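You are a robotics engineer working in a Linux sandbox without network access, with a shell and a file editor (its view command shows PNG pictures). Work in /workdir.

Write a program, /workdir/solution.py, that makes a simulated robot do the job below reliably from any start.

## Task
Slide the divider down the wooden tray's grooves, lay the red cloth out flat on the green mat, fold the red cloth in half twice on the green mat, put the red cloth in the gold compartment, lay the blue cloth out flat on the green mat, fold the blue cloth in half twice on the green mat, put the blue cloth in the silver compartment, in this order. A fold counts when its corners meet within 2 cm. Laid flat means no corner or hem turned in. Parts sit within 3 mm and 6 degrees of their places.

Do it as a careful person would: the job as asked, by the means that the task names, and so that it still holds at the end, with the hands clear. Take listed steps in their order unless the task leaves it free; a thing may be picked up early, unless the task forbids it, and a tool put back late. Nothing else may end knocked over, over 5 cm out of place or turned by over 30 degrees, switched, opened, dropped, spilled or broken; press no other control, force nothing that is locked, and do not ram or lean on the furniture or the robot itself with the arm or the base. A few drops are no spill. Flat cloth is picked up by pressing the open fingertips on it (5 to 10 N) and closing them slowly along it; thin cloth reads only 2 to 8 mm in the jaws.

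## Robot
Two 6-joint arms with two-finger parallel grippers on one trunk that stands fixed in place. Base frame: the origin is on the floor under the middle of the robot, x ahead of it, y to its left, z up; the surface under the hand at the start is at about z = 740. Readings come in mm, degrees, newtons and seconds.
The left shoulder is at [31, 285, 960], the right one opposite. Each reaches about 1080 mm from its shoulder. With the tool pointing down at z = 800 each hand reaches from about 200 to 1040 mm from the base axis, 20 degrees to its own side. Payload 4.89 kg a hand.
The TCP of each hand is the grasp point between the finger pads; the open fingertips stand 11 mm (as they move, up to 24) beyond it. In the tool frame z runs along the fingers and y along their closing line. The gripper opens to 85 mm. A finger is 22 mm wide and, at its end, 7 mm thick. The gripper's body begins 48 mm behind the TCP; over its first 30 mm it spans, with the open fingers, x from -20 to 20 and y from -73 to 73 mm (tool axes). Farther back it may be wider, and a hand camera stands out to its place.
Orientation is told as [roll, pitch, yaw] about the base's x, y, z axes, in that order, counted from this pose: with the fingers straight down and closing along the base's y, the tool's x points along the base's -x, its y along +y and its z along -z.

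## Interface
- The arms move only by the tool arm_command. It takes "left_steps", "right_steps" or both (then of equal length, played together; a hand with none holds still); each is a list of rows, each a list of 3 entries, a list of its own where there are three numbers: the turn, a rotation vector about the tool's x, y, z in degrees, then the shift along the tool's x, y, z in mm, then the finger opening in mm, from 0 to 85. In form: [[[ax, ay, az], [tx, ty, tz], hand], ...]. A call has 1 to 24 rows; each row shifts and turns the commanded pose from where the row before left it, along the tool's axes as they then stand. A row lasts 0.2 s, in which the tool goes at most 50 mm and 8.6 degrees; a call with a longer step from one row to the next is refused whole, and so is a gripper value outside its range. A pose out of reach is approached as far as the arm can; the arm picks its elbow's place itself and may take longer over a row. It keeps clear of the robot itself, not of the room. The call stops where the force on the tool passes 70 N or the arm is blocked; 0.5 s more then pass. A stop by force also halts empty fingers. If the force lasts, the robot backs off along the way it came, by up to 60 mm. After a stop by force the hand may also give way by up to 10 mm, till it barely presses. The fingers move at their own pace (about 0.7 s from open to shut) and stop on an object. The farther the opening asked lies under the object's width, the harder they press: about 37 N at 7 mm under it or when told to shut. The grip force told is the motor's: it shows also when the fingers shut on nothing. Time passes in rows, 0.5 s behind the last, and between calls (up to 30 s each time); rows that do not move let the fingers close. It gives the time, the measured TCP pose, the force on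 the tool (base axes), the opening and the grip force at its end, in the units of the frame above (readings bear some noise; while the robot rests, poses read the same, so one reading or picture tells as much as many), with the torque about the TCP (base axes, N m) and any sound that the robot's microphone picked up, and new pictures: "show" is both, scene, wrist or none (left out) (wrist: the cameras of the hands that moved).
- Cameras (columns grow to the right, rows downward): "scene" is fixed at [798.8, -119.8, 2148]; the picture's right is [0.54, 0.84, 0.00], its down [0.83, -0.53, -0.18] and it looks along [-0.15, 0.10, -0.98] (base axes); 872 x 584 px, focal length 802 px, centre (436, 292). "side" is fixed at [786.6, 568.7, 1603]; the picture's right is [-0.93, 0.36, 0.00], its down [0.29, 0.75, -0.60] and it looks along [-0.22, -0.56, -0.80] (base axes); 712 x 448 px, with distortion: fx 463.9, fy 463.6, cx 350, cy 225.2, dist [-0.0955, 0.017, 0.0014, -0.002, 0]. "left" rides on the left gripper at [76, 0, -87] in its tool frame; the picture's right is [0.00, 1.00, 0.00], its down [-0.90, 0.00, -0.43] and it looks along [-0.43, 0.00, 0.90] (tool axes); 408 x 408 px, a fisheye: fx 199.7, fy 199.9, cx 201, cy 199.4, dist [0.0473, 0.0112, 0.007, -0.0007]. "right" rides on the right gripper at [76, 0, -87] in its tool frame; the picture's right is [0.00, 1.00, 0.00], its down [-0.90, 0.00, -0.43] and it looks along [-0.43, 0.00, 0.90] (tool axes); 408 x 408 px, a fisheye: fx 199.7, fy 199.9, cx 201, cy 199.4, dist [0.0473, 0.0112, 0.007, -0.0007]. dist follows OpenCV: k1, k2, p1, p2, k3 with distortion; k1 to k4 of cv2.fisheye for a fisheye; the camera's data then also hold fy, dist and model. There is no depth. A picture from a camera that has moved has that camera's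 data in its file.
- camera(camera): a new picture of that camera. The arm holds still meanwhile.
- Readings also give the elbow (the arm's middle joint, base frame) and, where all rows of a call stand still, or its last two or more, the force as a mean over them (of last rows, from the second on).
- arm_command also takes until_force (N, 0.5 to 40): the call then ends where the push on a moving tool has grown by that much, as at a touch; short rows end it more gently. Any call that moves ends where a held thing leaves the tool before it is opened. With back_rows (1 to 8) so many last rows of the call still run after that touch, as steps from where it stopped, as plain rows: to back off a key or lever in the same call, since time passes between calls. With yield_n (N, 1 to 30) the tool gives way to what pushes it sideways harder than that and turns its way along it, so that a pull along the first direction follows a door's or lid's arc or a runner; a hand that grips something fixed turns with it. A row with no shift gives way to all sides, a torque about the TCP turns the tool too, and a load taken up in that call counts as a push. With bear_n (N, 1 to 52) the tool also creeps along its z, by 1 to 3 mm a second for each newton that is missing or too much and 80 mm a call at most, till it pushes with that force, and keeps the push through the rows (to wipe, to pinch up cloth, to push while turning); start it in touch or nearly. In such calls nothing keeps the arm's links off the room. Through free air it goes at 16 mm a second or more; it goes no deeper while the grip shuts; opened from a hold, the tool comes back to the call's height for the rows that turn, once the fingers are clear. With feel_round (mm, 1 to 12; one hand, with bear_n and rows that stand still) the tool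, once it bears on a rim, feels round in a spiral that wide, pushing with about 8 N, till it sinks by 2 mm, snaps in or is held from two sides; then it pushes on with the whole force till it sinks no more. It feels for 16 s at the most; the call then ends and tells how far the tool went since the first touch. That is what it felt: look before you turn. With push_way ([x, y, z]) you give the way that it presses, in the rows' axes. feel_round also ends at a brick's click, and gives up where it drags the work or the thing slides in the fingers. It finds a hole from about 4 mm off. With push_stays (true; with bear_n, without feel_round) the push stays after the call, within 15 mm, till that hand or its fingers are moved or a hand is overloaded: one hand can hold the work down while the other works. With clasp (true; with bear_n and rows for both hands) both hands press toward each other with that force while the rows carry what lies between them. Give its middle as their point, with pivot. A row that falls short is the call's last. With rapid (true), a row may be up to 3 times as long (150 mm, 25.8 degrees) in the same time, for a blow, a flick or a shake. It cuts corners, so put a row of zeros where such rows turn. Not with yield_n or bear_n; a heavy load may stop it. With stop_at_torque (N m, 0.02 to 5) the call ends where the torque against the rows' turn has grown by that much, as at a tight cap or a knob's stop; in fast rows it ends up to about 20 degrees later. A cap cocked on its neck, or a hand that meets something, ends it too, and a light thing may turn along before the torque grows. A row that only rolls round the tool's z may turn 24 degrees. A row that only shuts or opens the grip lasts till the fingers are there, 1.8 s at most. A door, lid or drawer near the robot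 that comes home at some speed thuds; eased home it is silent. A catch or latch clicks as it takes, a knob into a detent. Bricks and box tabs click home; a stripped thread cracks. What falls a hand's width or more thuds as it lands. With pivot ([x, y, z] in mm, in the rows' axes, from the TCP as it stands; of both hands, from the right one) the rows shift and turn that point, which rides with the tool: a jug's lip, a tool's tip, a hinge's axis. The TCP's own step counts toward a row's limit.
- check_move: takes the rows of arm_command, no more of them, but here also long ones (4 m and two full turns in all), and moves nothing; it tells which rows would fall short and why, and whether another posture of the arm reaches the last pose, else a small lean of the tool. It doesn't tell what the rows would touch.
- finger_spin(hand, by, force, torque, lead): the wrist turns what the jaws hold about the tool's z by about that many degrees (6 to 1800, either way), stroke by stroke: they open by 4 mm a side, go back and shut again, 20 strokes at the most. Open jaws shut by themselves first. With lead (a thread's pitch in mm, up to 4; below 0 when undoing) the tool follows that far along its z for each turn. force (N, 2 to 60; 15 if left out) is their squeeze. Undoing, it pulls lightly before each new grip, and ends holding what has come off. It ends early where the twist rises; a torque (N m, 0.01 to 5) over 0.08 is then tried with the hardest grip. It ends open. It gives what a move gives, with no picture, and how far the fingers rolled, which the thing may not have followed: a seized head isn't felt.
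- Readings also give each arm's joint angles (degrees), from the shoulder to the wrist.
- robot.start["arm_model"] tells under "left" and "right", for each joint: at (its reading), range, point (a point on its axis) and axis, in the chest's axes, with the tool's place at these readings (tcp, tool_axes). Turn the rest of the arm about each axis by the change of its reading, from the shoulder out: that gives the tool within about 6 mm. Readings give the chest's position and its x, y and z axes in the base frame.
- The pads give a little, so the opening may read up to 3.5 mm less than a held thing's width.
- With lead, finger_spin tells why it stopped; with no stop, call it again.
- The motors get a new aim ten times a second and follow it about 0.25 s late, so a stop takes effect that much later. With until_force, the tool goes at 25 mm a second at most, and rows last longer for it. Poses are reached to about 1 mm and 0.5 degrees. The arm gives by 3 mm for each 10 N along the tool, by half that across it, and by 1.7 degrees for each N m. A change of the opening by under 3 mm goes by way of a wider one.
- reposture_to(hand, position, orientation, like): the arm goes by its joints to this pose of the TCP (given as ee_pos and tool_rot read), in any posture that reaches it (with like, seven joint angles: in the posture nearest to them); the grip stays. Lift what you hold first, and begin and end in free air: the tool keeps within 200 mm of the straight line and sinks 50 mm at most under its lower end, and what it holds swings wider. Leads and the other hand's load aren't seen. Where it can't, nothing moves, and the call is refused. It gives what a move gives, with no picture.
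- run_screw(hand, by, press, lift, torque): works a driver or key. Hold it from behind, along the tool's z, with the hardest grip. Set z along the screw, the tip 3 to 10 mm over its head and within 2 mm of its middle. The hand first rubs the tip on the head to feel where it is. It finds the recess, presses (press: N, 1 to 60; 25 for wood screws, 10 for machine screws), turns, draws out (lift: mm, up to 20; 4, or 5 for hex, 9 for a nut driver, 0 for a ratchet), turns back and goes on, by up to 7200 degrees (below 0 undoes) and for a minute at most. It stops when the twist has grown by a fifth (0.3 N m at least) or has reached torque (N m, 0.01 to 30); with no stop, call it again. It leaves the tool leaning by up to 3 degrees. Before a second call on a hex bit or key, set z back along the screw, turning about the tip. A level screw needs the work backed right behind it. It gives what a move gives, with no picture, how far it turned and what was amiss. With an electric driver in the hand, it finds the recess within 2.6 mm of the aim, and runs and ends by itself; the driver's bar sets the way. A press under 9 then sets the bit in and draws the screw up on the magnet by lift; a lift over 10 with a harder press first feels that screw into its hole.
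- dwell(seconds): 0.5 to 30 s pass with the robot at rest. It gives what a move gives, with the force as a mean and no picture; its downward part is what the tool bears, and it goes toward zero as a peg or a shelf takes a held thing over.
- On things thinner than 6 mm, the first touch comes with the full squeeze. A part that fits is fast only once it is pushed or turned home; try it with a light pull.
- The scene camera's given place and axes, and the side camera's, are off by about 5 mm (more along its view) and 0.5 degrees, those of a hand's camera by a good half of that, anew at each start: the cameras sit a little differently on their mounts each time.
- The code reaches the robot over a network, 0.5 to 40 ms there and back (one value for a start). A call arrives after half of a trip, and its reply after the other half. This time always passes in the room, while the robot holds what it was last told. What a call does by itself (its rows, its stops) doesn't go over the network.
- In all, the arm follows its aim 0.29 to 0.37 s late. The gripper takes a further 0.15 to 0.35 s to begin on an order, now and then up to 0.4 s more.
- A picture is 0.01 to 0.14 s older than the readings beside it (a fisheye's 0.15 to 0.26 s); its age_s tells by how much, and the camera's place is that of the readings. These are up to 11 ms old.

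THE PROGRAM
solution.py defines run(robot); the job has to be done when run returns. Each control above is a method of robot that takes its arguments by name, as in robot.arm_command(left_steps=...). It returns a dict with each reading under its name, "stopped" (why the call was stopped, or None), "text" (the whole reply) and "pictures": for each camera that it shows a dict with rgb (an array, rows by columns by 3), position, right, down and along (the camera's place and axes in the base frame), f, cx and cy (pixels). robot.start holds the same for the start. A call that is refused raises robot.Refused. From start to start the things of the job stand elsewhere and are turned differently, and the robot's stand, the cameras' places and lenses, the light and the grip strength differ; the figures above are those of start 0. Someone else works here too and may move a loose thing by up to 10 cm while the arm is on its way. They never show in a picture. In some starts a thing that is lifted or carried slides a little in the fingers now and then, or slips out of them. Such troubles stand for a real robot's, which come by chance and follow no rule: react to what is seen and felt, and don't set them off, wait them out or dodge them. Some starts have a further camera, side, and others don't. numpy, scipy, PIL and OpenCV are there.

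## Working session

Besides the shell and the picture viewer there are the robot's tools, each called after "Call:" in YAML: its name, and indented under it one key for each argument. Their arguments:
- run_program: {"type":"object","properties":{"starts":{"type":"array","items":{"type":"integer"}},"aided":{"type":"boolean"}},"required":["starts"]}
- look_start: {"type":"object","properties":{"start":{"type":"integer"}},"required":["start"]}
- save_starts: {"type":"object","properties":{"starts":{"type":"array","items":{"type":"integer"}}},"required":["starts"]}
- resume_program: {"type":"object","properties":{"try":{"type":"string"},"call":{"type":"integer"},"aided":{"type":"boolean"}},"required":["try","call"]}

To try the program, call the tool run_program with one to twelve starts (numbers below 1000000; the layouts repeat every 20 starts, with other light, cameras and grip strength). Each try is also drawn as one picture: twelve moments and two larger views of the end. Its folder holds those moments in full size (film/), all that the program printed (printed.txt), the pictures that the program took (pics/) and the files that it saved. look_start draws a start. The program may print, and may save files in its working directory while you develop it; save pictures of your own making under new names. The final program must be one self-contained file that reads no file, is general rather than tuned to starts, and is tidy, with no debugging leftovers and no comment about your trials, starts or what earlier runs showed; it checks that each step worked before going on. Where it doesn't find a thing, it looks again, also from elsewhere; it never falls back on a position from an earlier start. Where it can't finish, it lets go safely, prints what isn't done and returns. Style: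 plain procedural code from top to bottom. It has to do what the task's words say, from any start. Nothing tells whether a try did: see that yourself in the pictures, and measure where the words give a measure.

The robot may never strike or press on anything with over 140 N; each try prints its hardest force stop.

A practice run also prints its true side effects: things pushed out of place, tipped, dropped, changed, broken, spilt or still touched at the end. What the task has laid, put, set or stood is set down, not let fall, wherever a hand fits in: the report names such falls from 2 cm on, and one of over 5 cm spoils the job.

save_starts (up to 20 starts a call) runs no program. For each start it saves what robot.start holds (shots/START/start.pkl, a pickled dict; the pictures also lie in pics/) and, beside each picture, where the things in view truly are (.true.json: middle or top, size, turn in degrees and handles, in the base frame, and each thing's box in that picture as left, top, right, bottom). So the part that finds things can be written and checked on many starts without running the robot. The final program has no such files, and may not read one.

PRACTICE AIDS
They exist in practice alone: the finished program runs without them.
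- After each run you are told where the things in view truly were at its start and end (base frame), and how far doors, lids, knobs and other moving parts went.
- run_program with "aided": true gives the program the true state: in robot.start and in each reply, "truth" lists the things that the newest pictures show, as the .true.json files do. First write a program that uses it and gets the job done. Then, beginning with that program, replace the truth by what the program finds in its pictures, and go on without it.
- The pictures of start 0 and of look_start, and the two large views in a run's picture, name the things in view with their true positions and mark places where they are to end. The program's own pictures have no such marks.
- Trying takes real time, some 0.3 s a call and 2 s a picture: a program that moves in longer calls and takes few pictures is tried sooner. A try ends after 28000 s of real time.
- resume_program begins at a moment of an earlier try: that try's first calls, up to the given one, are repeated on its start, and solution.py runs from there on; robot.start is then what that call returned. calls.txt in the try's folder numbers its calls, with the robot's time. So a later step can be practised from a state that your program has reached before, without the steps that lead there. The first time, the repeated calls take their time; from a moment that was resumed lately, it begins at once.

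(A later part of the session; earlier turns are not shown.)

Call:
run_program:
  starts: [24,25,26,27,28,29,30,31,32,33,34,35]
  aided: true

```text
start 24: the program ran to its end; ended at 694 s after 336 calls; force stops 0; side effects: none; picture: runs/030_start24/film.png
truly, at the start (base frame, mm): dark divider middle [835.0, 177.0, 767.0], turned -103.0 degrees; red cloth middle [553.0, -291.0, 758.0]; green mat top [614.0, 15.0, 741.0], turned -90.0 degrees; gold compartment top [527.0, 330.0, 745.0], turned -90.0 degrees; blue cloth middle [728.0, -291.0, 757.0]; silver compartment top [701.0, 330.0, 745.0], turned -90.0 degrees; wooden cloth tray middle [614.0, 330.0, 760.0], turned -90.0 degrees; slotted block middle [835.0, 177.0, 747.0], turned -103.0 degrees; white case middle [679.0, 490.0, 753.0], turned -85.0 degrees; scrap tray middle [649.0, -510.0, 751.0], turned -90.0 degrees; purple case middle [589.0, 495.0, 753.0], turned -97.0 degrees; clogged cartridge middle [534.0, -560.0, 763.0], turned -90.0 degrees; knurled filter nut middle [639.0, -660.0, 847.0], turned -90.0 degrees
truly, at the end (base frame, mm): dark divider middle [614.0, 333.0, 768.0], turned -90.0 degrees; red cloth middle [645.0, 36.0, 746.0]; green mat top [614.0, 15.0, 741.0], turned -90.0 degrees; gold compartment top [527.0, 333.0, 745.0], turned -90.0 degrees; blue cloth middle [701.0, 338.0, 748.0]; silver compartment top [701.0, 334.0, 745.0], turned -90.0 degrees; purple case middle [589.0, 495.0, 753.0], turned -97.0 degrees; clogged cartridge middle [534.0, -560.0, 763.0], turned -90.0 degrees; wooden cloth tray middle [614.0, 333.0, 760.0], turned -90.0 degrees; scrap tray middle [649.0, -510.0, 751.0], turned -90.0 degrees; white case middle [679.0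, 490.0, 753.0], turned -85.0 degrees; mailer right front ear middle [506.0, 580.0, 741.0], turned to 0.0 degrees (shut 90.0, open 0.0); knurled filter nut middle [639.0, -660.0, 847.0], turned -90.0 degrees; mailer right side middle [582.0, 580.0, 741.0], turned to 0.0 degrees (shut 90.0, open 0.0); filter cover middle [639.0, -660.0, 802.0], turned -90.0 degrees; mailer right back ear middle [657.0, 580.0, 741.0], turned to 0.0 degrees (shut 90.0, open 0.0)
truly, parts that move: mailer right front ear turns from 90 (shut) to 0 (open) degrees: 0 at the start, 0 to 0 on the way, 0 at the end; mailer right side turns from 90 (shut) to 0 (open) degrees: 0 at the start, 0 to 0 on the way, 0 at the end; mailer right back ear turns from 90 (shut) to 0 (open) degrees: 0 at the start, 0 to 0 on the way, 0 at the end; mailer right lid wing turns from 90 (shut) to 0 (open) degrees: 0 at the start, 0 to 0 on the way, 0 at the end; mailer front wall turns from 90 (shut) to 0 (open) degrees: -0 at the start, -0 to -0 on the way, -0 at the end; mailer wall top turns from 90 (shut) to 0 (open) degrees: -0 at the start, -0 to -0 on the way, -0 at the end; mailer inner wall turns from 90 (shut) to 0 (open) degrees: -0 at the start, -0 to -0 on the way, -0 at the end; mailer lid turns from 90 (shut) to 0 (open) degrees: -0 at the start, -0 to -0 on the way, -0 at the end

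start 25: the program ran to its end; ended at 658 s after 343 calls; force stops 0; side effects: none; picture: runs/030_start25/film.png
truly, at the start (base frame, mm): dark divider middle [850.0, 134.0, 767.0], turned -117.0 degrees; red cloth middle [553.0, -291.0, 758.0]; green mat top [614.0, 15.0, 741.0], turned -90.0 degrees; gold compartment top [527.0, 330.0, 745.0], turned -90.0 degrees; blue cloth middle [728.0, -291.0, 757.0]; silver compartment top [701.0, 330.0, 745.0], turned -90.0 degrees; wooden cloth tray middle [614.0, 330.0, 760.0], turned -90.0 degrees; purple case middle [589.0, 495.0, 753.0], turned -97.0 degrees; slotted block middle [850.0, 134.0, 747.0], turned -117.0 degrees; white case middle [679.0, 490.0, 753.0], turned -85.0 degrees; scrap tray middle [649.0, -510.0, 751.0], turned -90.0 degrees
truly, at the end (base frame, mm): dark divider middle [609.0, 334.0, 768.0], turned -89.0 degrees; red cloth middle [673.0, 23.0, 746.0]; green mat top [614.0, 15.0, 741.0], turned -90.0 degrees; gold compartment top [522.0, 333.0, 745.0], turned -89.0 degrees; blue cloth middle [695.0, 341.0, 750.0]; silver compartment top [696.0, 336.0, 745.0], turned -89.0 degrees; purple case middle [589.0, 495.0, 753.0], turned -97.0 degrees; clogged cartridge middle [534.0, -560.0, 763.0], turned -90.0 degrees; wooden cloth tray middle [609.0, 335.0, 760.0], turned -89.0 degrees; scrap tray middle [649.0, -510.0, 751.0], turned -90.0 degrees; white case middle [679.0, 490.0, 753.0], turned -85.0 degrees; mailer right front ear middle [506.0, 580.0, 741.0], turned to 0.0 degrees (shut 90.0, open 0.0); knurled filter nut middle [639.0, -660.0, 847.0], turned -90.0 degrees; mailer right side middle [582.0, 580.0, 741.0], turned to 0.0 degrees (shut 90.0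, open 0.0); filter cover middle [639.0, -660.0, 802.0], turned -90.0 degrees; mailer right back ear middle [657.0, 580.0, 741.0], turned to 0.0 degrees (shut 90.0, open 0.0)
truly, parts that move: mailer right front ear turns from 90 (shut) to 0 (open) degrees: 0 at the start, 0 to 0 on the way, 0 at the end; mailer right side turns from 90 (shut) to 0 (open) degrees: 0 at the start, 0 to 0 on the way, 0 at the end; mailer right back ear turns from 90 (shut) to 0 (open) degrees: 0 at the start, 0 to 0 on the way, 0 at the end; mailer right lid wing turns from 90 (shut) to 0 (open) degrees: 0 at the start, 0 to 0 on the way, 0 at the end; mailer front wall turns from 90 (shut) to 0 (open) degrees: -0 at the start, -0 to -0 on the way, -0 at the end; mailer wall top turns from 90 (shut) to 0 (open) degrees: -0 at the start, -0 to -0 on the way, -0 at the end; mailer inner wall turns from 90 (shut) to 0 (open) degrees: -0 at the start, -0 to -0 on the way, -0 at the end; mailer lid turns from 90 (shut) to 0 (open) degrees: -0 at the start, -0 to -0 on the way, -0 at the end

start 26: the program ran to its end; ended at 683 s after 326 calls; force stops 0; side effects: none; picture: runs/030_start26/film.png
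truly, at the start (base frame, mm): dark divider middle [836.0, -5.0, 767.0], turned -74.0 degrees; red cloth middle [553.0, -291.0, 758.0]; green mat top [614.0, 15.0, 741.0], turned -90.0 degrees; gold compartment top [527.0, 330.0, 745.0], turned -90.0 degrees; blue cloth middle [729.0, -291.0, 757.0]; silver compartment top [701.0, 330.0, 745.0], turned -90.0 degrees; wooden cloth tray middle [614.0, 330.0, 760.0], turned -90.0 degrees; scrap tray middle [649.0, -510.0, 751.0], turned -90.0 degrees; white case middle [679.0, 490.0, 753.0], turned -85.0 degrees; purple case middle [589.0, 495.0, 753.0], turned -97.0 degrees; clogged cartridge middle [534.0, -560.0, 763.0], turned -90.0 degrees; knurled filter nut middle [639.0, -660.0, 847.0], turned -90.0 degrees; filter cover middle [639.0, -660.0, 802.0], turned -90.0 degrees; mailer right back ear middle [657.0, 580.0, 741.0], turned to 0.0 degrees (shut 90.0, open 0.0); mailer right side middle [582.0, 580.0, 741.0], turned to 0.0 degrees (shut 90.0, open 0.0); slotted block middle [836.0, -5.0, 747.0], turned -74.0 degrees
truly, at the end (base frame, mm): dark divider middle [613.0, 334.0, 768.0], turned -90.0 degrees; red cloth middle [524.0, 336.0, 752.0]; green mat top [614.0, 15.0, 741.0], turned -90.0 degrees; gold compartment top [526.0, 334.0, 745.0], turned -90.0 degrees; blue cloth middle [729.0, -291.0, 757.0]; silver compartment top [700.0, 335.0, 745.0], turned -90.0 degrees; purple case middle [589.0, 495.0, 753.0], turned -97.0 degrees; clogged cartridge middle [534.0, -560.0, 763.0], turned -90.0 degrees; wooden cloth tray middle [613.0, 335.0, 760.0], turned -90.0 degrees; scrap tray middle [649.0, -510.0, 751.0], turned -90.0 degrees; white case middle [679.0, 490.0, 753.0], turned -85.0 degrees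; mailer right front ear middle [506.0, 580.0, 741.0], turned to 0.0 degrees (shut 90.0, open 0.0); knurled filter nut middle [639.0, -660.0, 847.0], turned -90.0 degrees; mailer right side middle [582.0, 580.0, 741.0], turned to 0.0 degrees (shut 90.0, open 0.0); filter cover middle [639.0, -660.0, 802.0], turned -90.0 degrees; mailer right back ear middle [657.0, 580.0, 741.0], turned to 0.0 degrees (shut 90.0, open 0.0)
truly, parts that move: mailer right back ear turns from 90 (shut) to 0 (open) degrees: 0 at the start, 0 to 0 on the way, 0 at the end; mailer right side turns from 90 (shut) to 0 (open) degrees: 0 at the start, 0 to 0 on the way, 0 at the end; mailer right front ear turns from 90 (shut) to 0 (open) degrees: 0 at the start, 0 to 0 on the way, 0 at the end; mailer right lid wing turns from 90 (shut) to 0 (open) degrees: 0 at the start, 0 to 0 on the way, 0 at the end; mailer front wall turns from 90 (shut) to 0 (open) degrees: -0 at the start, -0 to -0 on the way, -0 at the end; mailer wall top turns from 90 (shut) to 0 (open) degrees: -0 at the start, -0 to -0 on the way, -0 at the end; mailer inner wall turns from 90 (shut) to 0 (open) degrees: -0 at the start, -0 to -0 on the way, -0 at the end; mailer back wall turns from 90 (shut) to 0 (open) degrees: -0 at the start, -0 to -0 on the way, -0 at the end

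start 27: the program ran to its end; ended at 694 s after 339 calls; force stops 0; side effects: none; picture: runs/030_start27/film.png
truly, at the start (base frame, mm): dark divider middle [860.0, 138.0, 767.0], turned -70.0 degrees; red cloth middle [553.0, -291.0, 758.0]; green mat top [614.0, 15.0, 741.0], turned -90.0 degrees; gold compartment top [527.0, 330.0, 745.0], turned -90.0 degrees; blue cloth middle [728.0, -291.0, 757.0]; silver compartment top [701.0, 330.0, 745.0], turned -90.0 degrees; mailer right front ear middle [506.0, 580.0, 741.0], turned to 0.0 degrees (shut 90.0, open 0.0); mailer inner wall middle [464.0, 695.0, 741.0], turned to -0.0 degrees (shut 90.0, open 0.0); mailer wall top middle [485.0, 695.0, 741.0], turned to -0.0 degrees (shut 90.0, open 0.0); mailer front wall middle [507.0, 695.0, 741.0], turned to -0.0 degrees (shut 90.0, open 0.0); mailer right side middle [582.0, 580.0, 741.0], turned to 0.0 degrees (shut 90.0, open 0.0); purple case middle [589.0, 495.0, 753.0], turned -97.0 degrees; mailer middle [582.0, 695.0, 741.0], turned -90.0 degrees; mailer left front ear middle [506.0, 810.0, 741.0], turned to 0.0 degrees (shut 90.0, open 0.0); mailer right back ear middle [657.0, 580.0, 741.0], turned to 0.0 degrees (shut 90.0, open 0.0); mailer back wall middle [658.0, 695.0, 741.0], turned to -0.0 degrees (shut 90.0, open 0.0)
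truly, at the end (base frame, mm): dark divider middle [613.0, 333.0, 768.0], turned -90.0 degrees; red cloth middle [526.0, 339.0, 750.0]; green mat top [614.0, 15.0, 741.0], turned -90.0 degrees; gold compartment top [526.0, 333.0, 745.0], turned -90.0 degrees; blue cloth middle [619.0, 17.0, 747.0]; silver compartment top [700.0, 334.0, 745.0], turned -90.0 degrees; purple case middle [589.0, 495.0, 753.0], turned -97.0 degrees; clogged cartridge middle [534.0, -560.0, 763.0], turned -90.0 degrees; wooden cloth tray middle [613.0, 333.0, 760.0], turned -90.0 degrees; scrap tray middle [649.0, -510.0, 751.0], turned -90.0 degrees; white case middle [679.0, 490.0, 753.0], turned -85.0 degrees; mailer right front ear middle [506.0, 580.0, 741.0], turned to 0.0 degrees (shut 90.0, open 0.0); knurled filter nut middle [639.0, -660.0, 847.0], turned -90.0 degrees; mailer right side middle [582.0, 580.0, 741.0], turned to 0.0 degrees (shut 90.0, open 0.0); filter cover middle [639.0, -660.0, 802.0], turned -90.0 degrees; mailer right back ear middle [657.0, 580.0, 741.0], turned to 0.0 degrees (shut 90.0, open 0.0)
truly, parts that move: mailer right front ear turns from 90 (shut) to 0 (open) degrees: 0 at the start, 0 to 0 on the way, 0 at the end; mailer inner wall turns from 90 (shut) to 0 (open) degrees: -0 at the start, -0 to -0 on the way, -0 at the end; mailer wall top turns from 90 (shut) to 0 (open) degrees: -0 at the start, -0 to -0 on the way, -0 at the end; mailer front wall turns from 90 (shut) to 0 (open) degrees: -0 at the start, -0 to -0 on the way, -0 at the end; mailer right side turns from 90 (shut) to 0 (open) degrees: 0 at the start, 0 to 0 on the way, 0 at the end; mailer left front ear turns from 90 (shut) to 0 (open) degrees: 0 at the start, 0 to 0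 on the way, 0 at the end; mailer right back ear turns from 90 (shut) to 0 (open) degrees: 0 at the start, 0 to 0 on the way, 0 at the end; mailer back wall turns from 90 (shut) to 0 (open) degrees: -0 at the start, -0 to -0 on the way, -0 at the end

start 28: the program ran to its end; ended at 649 s after 337 calls; force stops 0; side effects: none; picture: runs/030_start28/film.png
truly, at the start (base frame, mm): dark divider middle [862.0, 191.0, 767.0], turned -64.0 degrees; red cloth middle [553.0, -291.0, 758.0]; green mat top [614.0, 15.0, 741.0], turned -90.0 degrees; gold compartment top [527.0, 330.0, 745.0], turned -90.0 degrees; blue cloth middle [728.0, -291.0, 757.0]; silver compartment top [701.0, 330.0, 745.0], turned -90.0 degrees; mailer right front ear middle [506.0, 580.0, 741.0], turned to 0.0 degrees (shut 90.0, open 0.0); mailer inner wall middle [464.0, 695.0, 741.0], turned to -0.0 degrees (shut 90.0, open 0.0); mailer wall top middle [485.0, 695.0, 741.0], turned to -0.0 degrees (shut 90.0, open 0.0); mailer front wall middle [507.0, 695.0, 741.0], turned to -0.0 degrees (shut 90.0, open 0.0); mailer right side middle [582.0, 580.0, 741.0], turned to 0.0 degrees (shut 90.0, open 0.0); purple case middle [589.0, 495.0, 753.0], turned -97.0 degrees; mailer middle [582.0, 695.0, 741.0], turned -90.0 degrees; mailer left front ear middle [506.0, 810.0, 741.0], turned to 0.0 degrees (shut 90.0, open 0.0); mailer right back ear middle [657.0, 580.0, 741.0], turned to 0.0 degrees (shut 90.0, open 0.0); scrap tray middle [649.0, -510.0, 751.0], turned -90.0 degrees
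truly, at the end (base frame, mm): dark divider middle [801.0, 153.0, 746.0], turned -69.0 degrees; red cloth middle [658.0, 12.0, 746.0]; green mat top [614.0, 15.0, 741.0], turned -90.0 degrees; gold compartment top [527.0, 330.0, 745.0], turned -90.0 degrees; blue cloth middle [701.0, 335.0, 749.0]; silver compartment top [701.0, 330.0, 745.0], turned -90.0 degrees; purple case middle [589.0, 495.0, 753.0], turned -97.0 degrees; clogged cartridge middle [534.0, -560.0, 763.0], turned -90.0 degrees; wooden cloth tray middle [614.0, 330.0, 760.0], turned -90.0 degrees; scrap tray middle [649.0, -510.0, 751.0], turned -90.0 degrees; white case middle [679.0, 490.0, 753.0], turned -85.0 degrees; mailer right front ear middle [506.0, 580.0, 741.0], turned to 0.0 degrees (shut 90.0, open 0.0); knurled filter nut middle [639.0, -660.0, 847.0], turned -90.0 degrees; mailer right side middle [582.0, 580.0, 741.0], turned to 0.0 degrees (shut 90.0, open 0.0); filter cover middle [639.0, -660.0, 802.0], turned -90.0 degrees; mailer right back ear middle [657.0, 580.0, 741.0], turned to 0.0 degrees (shut 90.0, open 0.0)
truly, parts that move: mailer right front ear turns from 90 (shut) to 0 (open) degrees: 0 at the start, 0 to 0 on the way, 0 at the end; mailer inner wall turns from 90 (shut) to 0 (open) degrees: -0 at the start, -0 to -0 on the way, -0 at the end; mailer wall top turns from 90 (shut) to 0 (open) degrees: -0 at the start, -0 to -0 on the way, -0 at the end; mailer front wall turns from 90 (shut) to 0 (open) degrees: -0 at the start, -0 to -0 on the way, -0 at the end; mailer right side turns from 90 (shut) to 0 (open) degrees: 0 at the start, 0 to 0 on the way, 0 at the end; mailer left front ear turns from 90 (shut) to 0 (open) degrees: 0 at the start, 0 to 0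 on the way, 0 at the end; mailer right back ear turns from 90 (shut) to 0 (open) degrees: 0 at the start, 0 to 0 on the way, 0 at the end; mailer right lid wing turns from 90 (shut) to 0 (open) degrees: 0 at the start, 0 to 0 on the way, 0 at the end

start 29: the program ran to its end; ended at 655 s after 323 calls; force stops 0; side effects: none; picture: runs/030_start29/film.png
truly, at the start (base frame, mm): dark divider middle [843.0, 95.0, 767.0], turned -98.0 degrees; red cloth middle [553.0, -291.0, 758.0]; green mat top [614.0, 15.0, 741.0], turned -90.0 degrees; gold compartment top [527.0, 330.0, 745.0], turned -90.0 degrees; blue cloth middle [728.0, -291.0, 757.0]; silver compartment top [701.0, 330.0, 745.0], turned -90.0 degrees; knurled filter nut middle [639.0, -660.0, 847.0], turned -90.0 degrees; scrap tray middle [649.0, -510.0, 751.0], turned -90.0 degrees; wooden cloth tray middle [614.0, 330.0, 760.0], turned -90.0 degrees; filter cover middle [639.0, -660.0, 802.0], turned -90.0 degrees; clogged cartridge middle [534.0, -560.0, 763.0], turned -90.0 degrees; slotted block middle [843.0, 95.0, 747.0], turned -98.0 degrees; filter leaflet middle [948.0, -660.0, 873.0], turned -90.0 degrees; purple case middle [589.0, 495.0, 753.0], turned -97.0 degrees
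truly, at the end (base frame, mm): dark divider middle [612.0, 333.0, 768.0], turned -90.0 degrees; red cloth middle [553.0, -291.0, 758.0]; green mat top [614.0, 15.0, 741.0], turned -90.0 degrees; gold compartment top [526.0, 333.0, 745.0], turned -90.0 degrees; blue cloth middle [605.0, -2.0, 744.0]; silver compartment top [700.0, 332.0, 745.0], turned -90.0 degrees; purple case middle [589.0, 495.0, 753.0], turned -97.0 degrees; clogged cartridge middle [534.0, -560.0, 763.0], turned -90.0 degrees; wooden cloth tray middle [613.0, 333.0, 760.0], turned -90.0 degrees; scrap tray middle [649.0, -510.0, 751.0], turned -90.0 degrees; mailer right front ear middle [506.0, 580.0, 741.0], turned to 0.0 degrees (shut 90.0, open 0.0); white case middle [679.0, 490.0, 753.0], turned -85.0 degrees; knurled filter nut middle [639.0, -660.0, 847.0], turned -90.0 degrees; mailer right side middle [582.0, 580.0, 741.0], turned to 0.0 degrees (shut 90.0, open 0.0); filter cover middle [639.0, -660.0, 802.0], turned -90.0 degrees; mailer right back ear middle [657.0, 580.0, 741.0], turned to 0.0 degrees (shut 90.0, open 0.0)
truly, parts that move: mailer right front ear turns from 90 (shut) to 0 (open) degrees: 0 at the start, 0 to 0 on the way, 0 at the end; mailer right side turns from 90 (shut) to 0 (open) degrees: 0 at the start, 0 to 0 on the way, 0 at the end; mailer right back ear turns from 90 (shut) to 0 (open) degrees: 0 at the start, 0 to 0 on the way, 0 at the end; mailer right lid wing turns from 90 (shut) to 0 (open) degrees: 0 at the start, 0 to 0 on the way, 0 at the end; mailer front wall turns from 90 (shut) to 0 (open) degrees: -0 at the start, -0 to -0 on the way, -0 at the end; mailer wall top turns from 90 (shut) to 0 (open) degrees: -0 at the start, -0 to -0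 on the way, -0 at the end; mailer inner wall turns from 90 (shut) to 0 (open) degrees: -0 at the start, -0 to -0 on the way, -0 at the end; mailer lid turns from 90 (shut) to 0 (open) degrees: -0 at the start, -0 to -0 on the way, -0 at the end

start 30: the program ran to its end; ended at 679 s after 317 calls; force stops 0; side effects: none; picture: runs/030_start30/film.png
truly, at the start (base frame, mm): dark divider middle [855.0, 76.0, 767.0], turned -104.0 degrees; red cloth middle [553.0, -291.0, 758.0]; green mat top [614.0, 15.0, 741.0], turned -90.0 degrees; gold compartment top [527.0, 330.0, 745.0], turned -90.0 degrees; blue cloth middle [729.0, -291.0, 757.0]; silver compartment top [701.0, 330.0, 745.0], turned -90.0 degrees; wooden cloth tray middle [614.0, 330.0, 760.0], turned -90.0 degrees; scrap tray middle [649.0, -510.0, 751.0], turned -90.0 degrees; knurled filter nut middle [639.0, -660.0, 847.0], turned -90.0 degrees; clogged cartridge middle [534.0, -560.0, 763.0], turned -90.0 degrees; filter cover middle [639.0, -660.0, 802.0], turned -90.0 degrees; slotted block middle [855.0, 76.0, 747.0], turned -104.0 degrees; purple case middle [589.0, 495.0, 753.0], turned -97.0 degrees
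truly, at the end (base frame, mm): dark divider middle [612.0, 331.0, 768.0], turned -90.0 degrees; red cloth middle [553.0, -291.0, 758.0]; green mat top [614.0, 15.0, 741.0], turned -90.0 degrees; gold compartment top [525.0, 331.0, 745.0], turned -90.0 degrees; blue cloth middle [698.0, 334.0, 749.0]; silver compartment top [699.0, 332.0, 745.0], turned -90.0 degrees; purple case middle [589.0, 495.0, 753.0], turned -97.0 degrees; clogged cartridge middle [534.0, -560.0, 763.0], turned -90.0 degrees; wooden cloth tray middle [612.0, 332.0, 760.0], turned -90.0 degrees; scrap tray middle [649.0, -510.0, 751.0], turned -90.0 degrees; white case middle [679.0, 490.0, 753.0], turned -85.0 degrees; mailer right front ear middle [506.0, 580.0, 741.0], turned to 0.0 degrees (shut 90.0, open 0.0); knurled filter nut middle [639.0, -660.0, 847.0], turned -90.0 degrees; mailer right side middle [582.0, 580.0, 741.0], turned to 0.0 degrees (shut 90.0, open 0.0); filter cover middle [639.0, -660.0, 802.0], turned -90.0 degrees; mailer right back ear middle [657.0, 580.0, 741.0], turned to 0.0 degrees (shut 90.0, open 0.0)
truly, parts that move: mailer right front ear turns from 90 (shut) to 0 (open) degrees: 0 at the start, 0 to 0 on the way, 0 at the end; mailer right side turns from 90 (shut) to 0 (open) degrees: 0 at the start, 0 to 0 on the way, 0 at the end; mailer right back ear turns from 90 (shut) to 0 (open) degrees: 0 at the start, 0 to 0 on the way, 0 at the end; mailer right lid wing turns from 90 (shut) to 0 (open) degrees: 0 at the start, 0 to 0 on the way, 0 at the end; mailer front wall turns from 90 (shut) to 0 (open) degrees: -0 at the start, -0 to -0 on the way, -0 at the end; mailer wall top turns from 90 (shut) to 0 (open) degrees: -0 at the start, -0 to -0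 on the way, -0 at the end; mailer inner wall turns from 90 (shut) to 0 (open) degrees: -0 at the start, -0 to -0 on the way, -0 at the end; mailer lid turns from 90 (shut) to 0 (open) degrees: -0 at the start, -0 to -0 on the way, -0 at the end

start 31: the program ran to its end; ended at 695 s after 343 calls; force stops 0; side effects: none; picture: runs/030_start31/film.png
truly, at the start (base frame, mm): dark divider middle [827.0, 27.0, 767.0], turned -85.0 degrees; red cloth middle [553.0, -291.0, 758.0]; green mat top [614.0, 15.0, 741.0], turned -90.0 degrees; gold compartment top [527.0, 330.0, 745.0], turned -90.0 degrees; blue cloth middle [729.0, -291.0, 757.0]; silver compartment top [701.0, 330.0, 745.0], turned -90.0 degrees; scrap tray middle [649.0, -510.0, 751.0], turned -90.0 degrees; clogged cartridge middle [534.0, -560.0, 763.0], turned -90.0 degrees; wooden cloth tray middle [614.0, 330.0, 760.0], turned -90.0 degrees; knurled filter nut middle [639.0, -660.0, 847.0], turned -90.0 degrees; filter cover middle [639.0, -660.0, 802.0], turned -90.0 degrees; purple case middle [589.0, 495.0, 753.0], turned -97.0 degrees; white case middle [679.0, 490.0, 753.0], turned -85.0 degrees
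truly, at the end (base frame, mm): 
truly, parts that move: mailer right front ear turns from 90 (shut) to 0 (open) degrees: 0 at the start, 0 to 0 on the way, 0 at the end; mailer right side turns from 90 (shut) to 0 (open) degrees: 0 at the start, 0 to 0 on the way, 0 at the end; mailer right back ear turns from 90 (shut) to 0 (open) degrees: 0 at the start, 0 to 0 on the way, 0 at the end; mailer right lid wing turns from 90 (shut) to 0 (open) degrees: 0 at the start, 0 to 0 on the way, 0 at the end; mailer front wall turns from 90 (shut) to 0 (open) degrees: -0 at the start, -0 to -0 on the way, -0 at the end; mailer wall top turns from 90 (shut) to 0 (open) degrees: -0 at the start, -0 to -0 on the way, -0 at the end; mailer inner wall turns from 90 (shut) to 0 (open) degrees: -0 at the start, -0 to -0 on the way, -0 at the end; mailer back wall turns from 90 (shut) to 0 (open) degrees: -0 at the start, -0 to -0 on the way, -0 at the end

start 32: the program ran to its end; ended at 665 s after 323 calls; force stops 0; side effects: none; picture: runs/030_start32/film.png
truly, at the start (base frame, mm): dark divider middle [817.0, 48.0, 767.0], turned -89.0 degrees; red cloth middle [553.0, -291.0, 758.0]; green mat top [614.0, 15.0, 741.0], turned -90.0 degrees; gold compartment top [527.0, 330.0, 745.0], turned -90.0 degrees; blue cloth middle [729.0, -291.0, 757.0]; silver compartment top [701.0, 330.0, 745.0], turned -90.0 degrees; scrap tray middle [649.0, -510.0, 751.0], turned -90.0 degrees; wooden cloth tray middle [614.0, 330.0, 760.0], turned -90.0 degrees; knurled filter nut middle [639.0, -660.0, 847.0], turned -90.0 degrees; clogged cartridge middle [534.0, -560.0, 763.0], turned -90.0 degrees; slotted block middle [817.0, 48.0, 747.0], turned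 -89.0 degrees; filter cover middle [639.0, -660.0, 802.0], turned -90.0 degrees; filter leaflet middle [948.0, -660.0, 873.0], turned -90.0 degrees; white case middle [679.0, 490.0, 753.0], turned -85.0 degrees; purple case middle [589.0, 495.0, 753.0], turned -97.0 degrees
truly, at the end (base frame, mm): dark divider middle [614.0, 333.0, 768.0], turned -90.0 degrees; red cloth middle [553.0, -291.0, 758.0]; green mat top [614.0, 15.0, 741.0], turned -90.0 degrees; gold compartment top [527.0, 333.0, 745.0], turned -90.0 degrees; blue cloth middle [701.0, 338.0, 749.0]; silver compartment top [701.0, 333.0, 745.0], turned -90.0 degrees; purple case middle [589.0, 495.0, 753.0], turned -97.0 degrees; clogged cartridge middle [534.0, -560.0, 763.0], turned -90.0 degrees; wooden cloth tray middle [614.0, 333.0, 760.0], turned -90.0 degrees; scrap tray middle [649.0, -510.0, 751.0], turned -90.0 degrees; white case middle [679.0, 490.0, 753.0], turned -85.0 degrees; mailer right front ear middle [506.0, 580.0, 741.0], turned to 0.0 degrees (shut 90.0, open 0.0); knurled filter nut middle [639.0, -660.0, 847.0], turned -90.0 degrees; mailer right side middle [582.0, 580.0, 741.0], turned to 0.0 degrees (shut 90.0, open 0.0); filter cover middle [639.0, -660.0, 802.0], turned -90.0 degrees; mailer right back ear middle [657.0, 580.0, 741.0], turned to 0.0 degrees (shut 90.0, open 0.0)
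truly, parts that move: mailer right front ear turns from 90 (shut) to 0 (open) degrees: 0 at the start, 0 to 0 on the way, 0 at the end; mailer right side turns from 90 (shut) to 0 (open) degrees: 0 at the start, 0 to 0 on the way, 0 at the end; mailer right back ear turns from 90 (shut) to 0 (open) degrees: 0 at the start, 0 to 0 on the way, 0 at the end; mailer right lid wing turns from 90 (shut) to 0 (open) degrees: 0 at the start, 0 to 0 on the way, 0 at the end; mailer front wall turns from 90 (shut) to 0 (open) degrees: -0 at the start, -0 to -0 on the way, -0 at the end; mailer wall top turns from 90 (shut) to 0 (open) degrees: -0 at the start, -0 to -0 on the way, -0 at the end; mailer inner wall turns from 90 (shut) to 0 (open) degrees: -0 at the start, -0 to -0 on the way, -0 at the end; mailer lid turns from 90 (shut) to 0 (open) degrees: -0 at the start, -0 to -0 on the way, -0 at the end

start 33: the program ran to its end; ended at 647 s after 324 calls; force stops 0; side effects: none; picture: runs/030_start33/film.png
truly, at the start (base frame, mm): dark divider middle [841.0, 27.0, 767.0], turned -107.0 degrees; red cloth middle [553.0, -291.0, 758.0]; green mat top [614.0, 15.0, 741.0], turned -90.0 degrees; gold compartment top [527.0, 330.0, 745.0], turned -90.0 degrees; blue cloth middle [729.0, -291.0, 757.0]; silver compartment top [701.0, 330.0, 745.0], turned -90.0 degrees; scrap tray middle [649.0, -510.0, 751.0], turned -90.0 degrees; clogged cartridge middle [534.0, -560.0, 763.0], turned -90.0 degrees; wooden cloth tray middle [614.0, 330.0, 760.0], turned -90.0 degrees; knurled filter nut middle [639.0, -660.0, 847.0], turned -90.0 degrees; filter cover middle [639.0, -660.0, 802.0], turned -90.0 degrees; purple case middle [589.0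, 495.0, 753.0], turned -97.0 degrees; white case middle [679.0, 490.0, 753.0], turned -85.0 degrees
truly, at the end (base frame, mm): dark divider middle [614.0, 335.0, 768.0], turned -90.0 degrees; red cloth middle [553.0, -291.0, 758.0]; green mat top [614.0, 15.0, 741.0], turned -90.0 degrees; gold compartment top [527.0, 335.0, 745.0], turned -90.0 degrees; blue cloth middle [634.0, -3.0, 743.0]; silver compartment top [701.0, 335.0, 745.0], turned -90.0 degrees; purple case middle [589.0, 495.0, 753.0], turned -97.0 degrees; clogged cartridge middle [534.0, -560.0, 763.0], turned -90.0 degrees; wooden cloth tray middle [614.0, 335.0, 760.0], turned -90.0 degrees; scrap tray middle [649.0, -510.0, 751.0], turned -90.0 degrees; white case middle [679.0, 490.0, 753.0], turned -85.0 degrees; mailer right front ear middle [506.0, 580.0, 741.0], turned to 0.0 degrees (shut 90.0, open 0.0); knurled filter nut middle [639.0, -660.0, 847.0], turned -90.0 degrees; mailer right side middle [582.0, 580.0, 741.0], turned to 0.0 degrees (shut 90.0, open 0.0); filter cover middle [639.0, -660.0, 802.0], turned -90.0 degrees; mailer right back ear middle [657.0, 580.0, 741.0], turned to 0.0 degrees (shut 90.0, open 0.0)
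truly, parts that move: mailer right front ear turns from 90 (shut) to 0 (open) degrees: 0 at the start, 0 to 0 on the way, 0 at the end; mailer right side turns from 90 (shut) to 0 (open) degrees: 0 at the start, 0 to 0 on the way, 0 at the end; mailer right back ear turns from 90 (shut) to 0 (open) degrees: 0 at the start, 0 to 0 on the way, 0 at the end; mailer right lid wing turns from 90 (shut) to 0 (open) degrees: 0 at the start, 0 to 0 on the way, 0 at the end; mailer front wall turns from 90 (shut) to 0 (open) degrees: -0 at the start, -0 to -0 on the way, -0 at the end; mailer wall top turns from 90 (shut) to 0 (open) degrees: -0 at the start, -0 to -0 on the way, -0 at the end; mailer inner wall turns from 90 (shut) to 0 (open) degrees: -0 at the start, -0 to -0 on the way, -0 at the end; mailer lid turns from 90 (shut) to 0 (open) degrees: -0 at the start, -0 to -0 on the way, -0 at the end

start 34: the program ran to its end; ended at 652 s after 336 calls; force stops 0; side effects: none; picture: runs/030_start34/film.png
truly, at the start (base frame, mm): dark divider middle [829.0, 81.0, 767.0], turned -96.0 degrees; red cloth middle [553.0, -291.0, 758.0]; green mat top [614.0, 15.0, 741.0], turned -90.0 degrees; gold compartment top [527.0, 330.0, 745.0], turned -90.0 degrees; blue cloth middle [728.0, -291.0, 757.0]; silver compartment top [701.0, 330.0, 745.0], turned -90.0 degrees; wooden cloth tray middle [614.0, 330.0, 760.0], turned -90.0 degrees; slotted block middle [829.0, 81.0, 747.0], turned -96.0 degrees; scrap tray middle [649.0, -510.0, 751.0], turned -90.0 degrees; clogged cartridge middle [534.0, -560.0, 763.0], turned -90.0 degrees; white case middle [679.0, 490.0, 753.0], turned -85.0 degrees; knurled filter nut middle [639.0, -660.0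, 847.0], turned -90.0 degrees; purple case middle [589.0, 495.0, 753.0], turned -97.0 degrees; filter cover middle [639.0, -660.0, 802.0], turned -90.0 degrees
truly, at the end (base frame, mm): dark divider middle [614.0, 334.0, 768.0], turned -90.0 degrees; red cloth middle [602.0, 30.0, 743.0]; green mat top [614.0, 15.0, 741.0], turned -90.0 degrees; gold compartment top [527.0, 334.0, 745.0], turned -90.0 degrees; blue cloth middle [728.0, -291.0, 757.0]; silver compartment top [701.0, 334.0, 745.0], turned -90.0 degrees; purple case middle [589.0, 495.0, 753.0], turned -97.0 degrees; clogged cartridge middle [534.0, -560.0, 763.0], turned -90.0 degrees; wooden cloth tray middle [614.0, 334.0, 760.0], turned -90.0 degrees; scrap tray middle [649.0, -510.0, 751.0], turned -90.0 degrees; white case middle [679.0, 490.0, 753.0], turned -85.0 degrees; mailer right front ear middle [506.0, 580.0, 741.0], turned to 0.0 degrees (shut 90.0, open 0.0); knurled filter nut middle [639.0, -660.0, 847.0], turned -90.0 degrees; mailer right side middle [582.0, 580.0, 741.0], turned to 0.0 degrees (shut 90.0, open 0.0); filter cover middle [639.0, -660.0, 802.0], turned -90.0 degrees; mailer right back ear middle [657.0, 580.0, 741.0], turned to 0.0 degrees (shut 90.0, open 0.0)
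truly, parts that move: mailer right front ear turns from 90 (shut) to 0 (open) degrees: 0 at the start, 0 to 0 on the way, 0 at the end; mailer right side turns from 90 (shut) to 0 (open) degrees: 0 at the start, 0 to 0 on the way, 0 at the end; mailer right back ear turns from 90 (shut) to 0 (open) degrees: 0 at the start, 0 to 0 on the way, 0 at the end; mailer right lid wing turns from 90 (shut) to 0 (open) degrees: 0 at the start, 0 to 0 on the way, 0 at the end; mailer front wall turns from 90 (shut) to 0 (open) degrees: -0 at the start, -0 to -0 on the way, -0 at the end; mailer wall top turns from 90 (shut) to 0 (open) degrees: -0 at the start, -0 to -0 on the way, -0 at the end; mailer inner wall turns from 90 (shut) to 0 (open) degrees: -0 at the start, -0 to -0 on the way, -0 at the end

start 35: the program ran to its end; ended at 655 s after 347 calls; force stops 0; side effects: none; picture: runs/030_start35/film.png
truly, at the start (base frame, mm): dark divider middle [865.0, 153.0, 767.0], turned -61.0 degrees; red cloth middle [553.0, -291.0, 758.0]; green mat top [614.0, 15.0, 741.0], turned -90.0 degrees; gold compartment top [527.0, 330.0, 745.0], turned -90.0 degrees; blue cloth middle [729.0, -291.0, 757.0]; silver compartment top [701.0, 330.0, 745.0], turned -90.0 degrees; wooden cloth tray middle [614.0, 330.0, 760.0], turned -90.0 degrees; scrap tray middle [649.0, -510.0, 751.0], turned -90.0 degrees; knurled filter nut middle [639.0, -660.0, 847.0], turned -90.0 degrees; clogged cartridge middle [534.0, -560.0, 763.0], turned -90.0 degrees; purple case middle [589.0, 495.0, 753.0], turned -97.0 degrees; filter cover middle [639.0, -660.0, 802.0], turned -90.0 degrees
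truly, at the end (base frame, mm): dark divider middle [613.0, 334.0, 768.0], turned 90.0 degrees; red cloth middle [553.0, -291.0, 758.0]; green mat top [614.0, 15.0, 741.0], turned -90.0 degrees; gold compartment top [526.0, 334.0, 745.0], turned -90.0 degrees; blue cloth middle [611.0, 2.0, 743.0]; silver compartment top [700.0, 335.0, 745.0], turned -90.0 degrees; purple case middle [589.0, 495.0, 753.0], turned -97.0 degrees; clogged cartridge middle [534.0, -560.0, 763.0], turned -90.0 degrees; wooden cloth tray middle [613.0, 334.0, 760.0], turned -90.0 degrees; scrap tray middle [649.0, -510.0, 751.0], turned -90.0 degrees; white case middle [679.0, 490.0, 753.0], turned -85.0 degrees; mailer right front ear middle [506.0, 580.0, 741.0], turned to 0.0 degrees (shut 90.0, open 0.0); mailer right side middle [582.0, 580.0, 741.0], turned to 0.0 degrees (shut 90.0, open 0.0); knurled filter nut middle [639.0, -660.0, 847.0], turned -90.0 degrees; filter cover middle [639.0, -660.0, 802.0], turned -90.0 degrees; mailer right back ear middle [657.0, 580.0, 741.0], turned to 0.0 degrees (shut 90.0, open 0.0)
truly, parts that move: mailer right front ear turns from 90 (shut) to 0 (open) degrees: 0 at the start, 0 to 0 on the way, 0 at the end; mailer right side turns from 90 (shut) to 0 (open) degrees: 0 at the start, 0 to 0 on the way, 0 at the end; mailer right back ear turns from 90 (shut) to 0 (open) degrees: 0 at the start, 0 to 0 on the way, 0 at the end; mailer right lid wing turns from 90 (shut) to 0 (open) degrees: 0 at the start, 0 to 0 on the way, 0 at the end; mailer front wall turns from 90 (shut) to 0 (open) degrees: -0 at the start, -0 to -0 on the way, -0 at the end; mailer wall top turns from 90 (shut) to 0 (open) degrees: -0 at the start, -0 to -0 on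 the way, -0 at the end; mailer inner wall turns from 90 (shut) to 0 (open) degrees: -0 at the start, -0 to -0 on the way, -0 at the end
```

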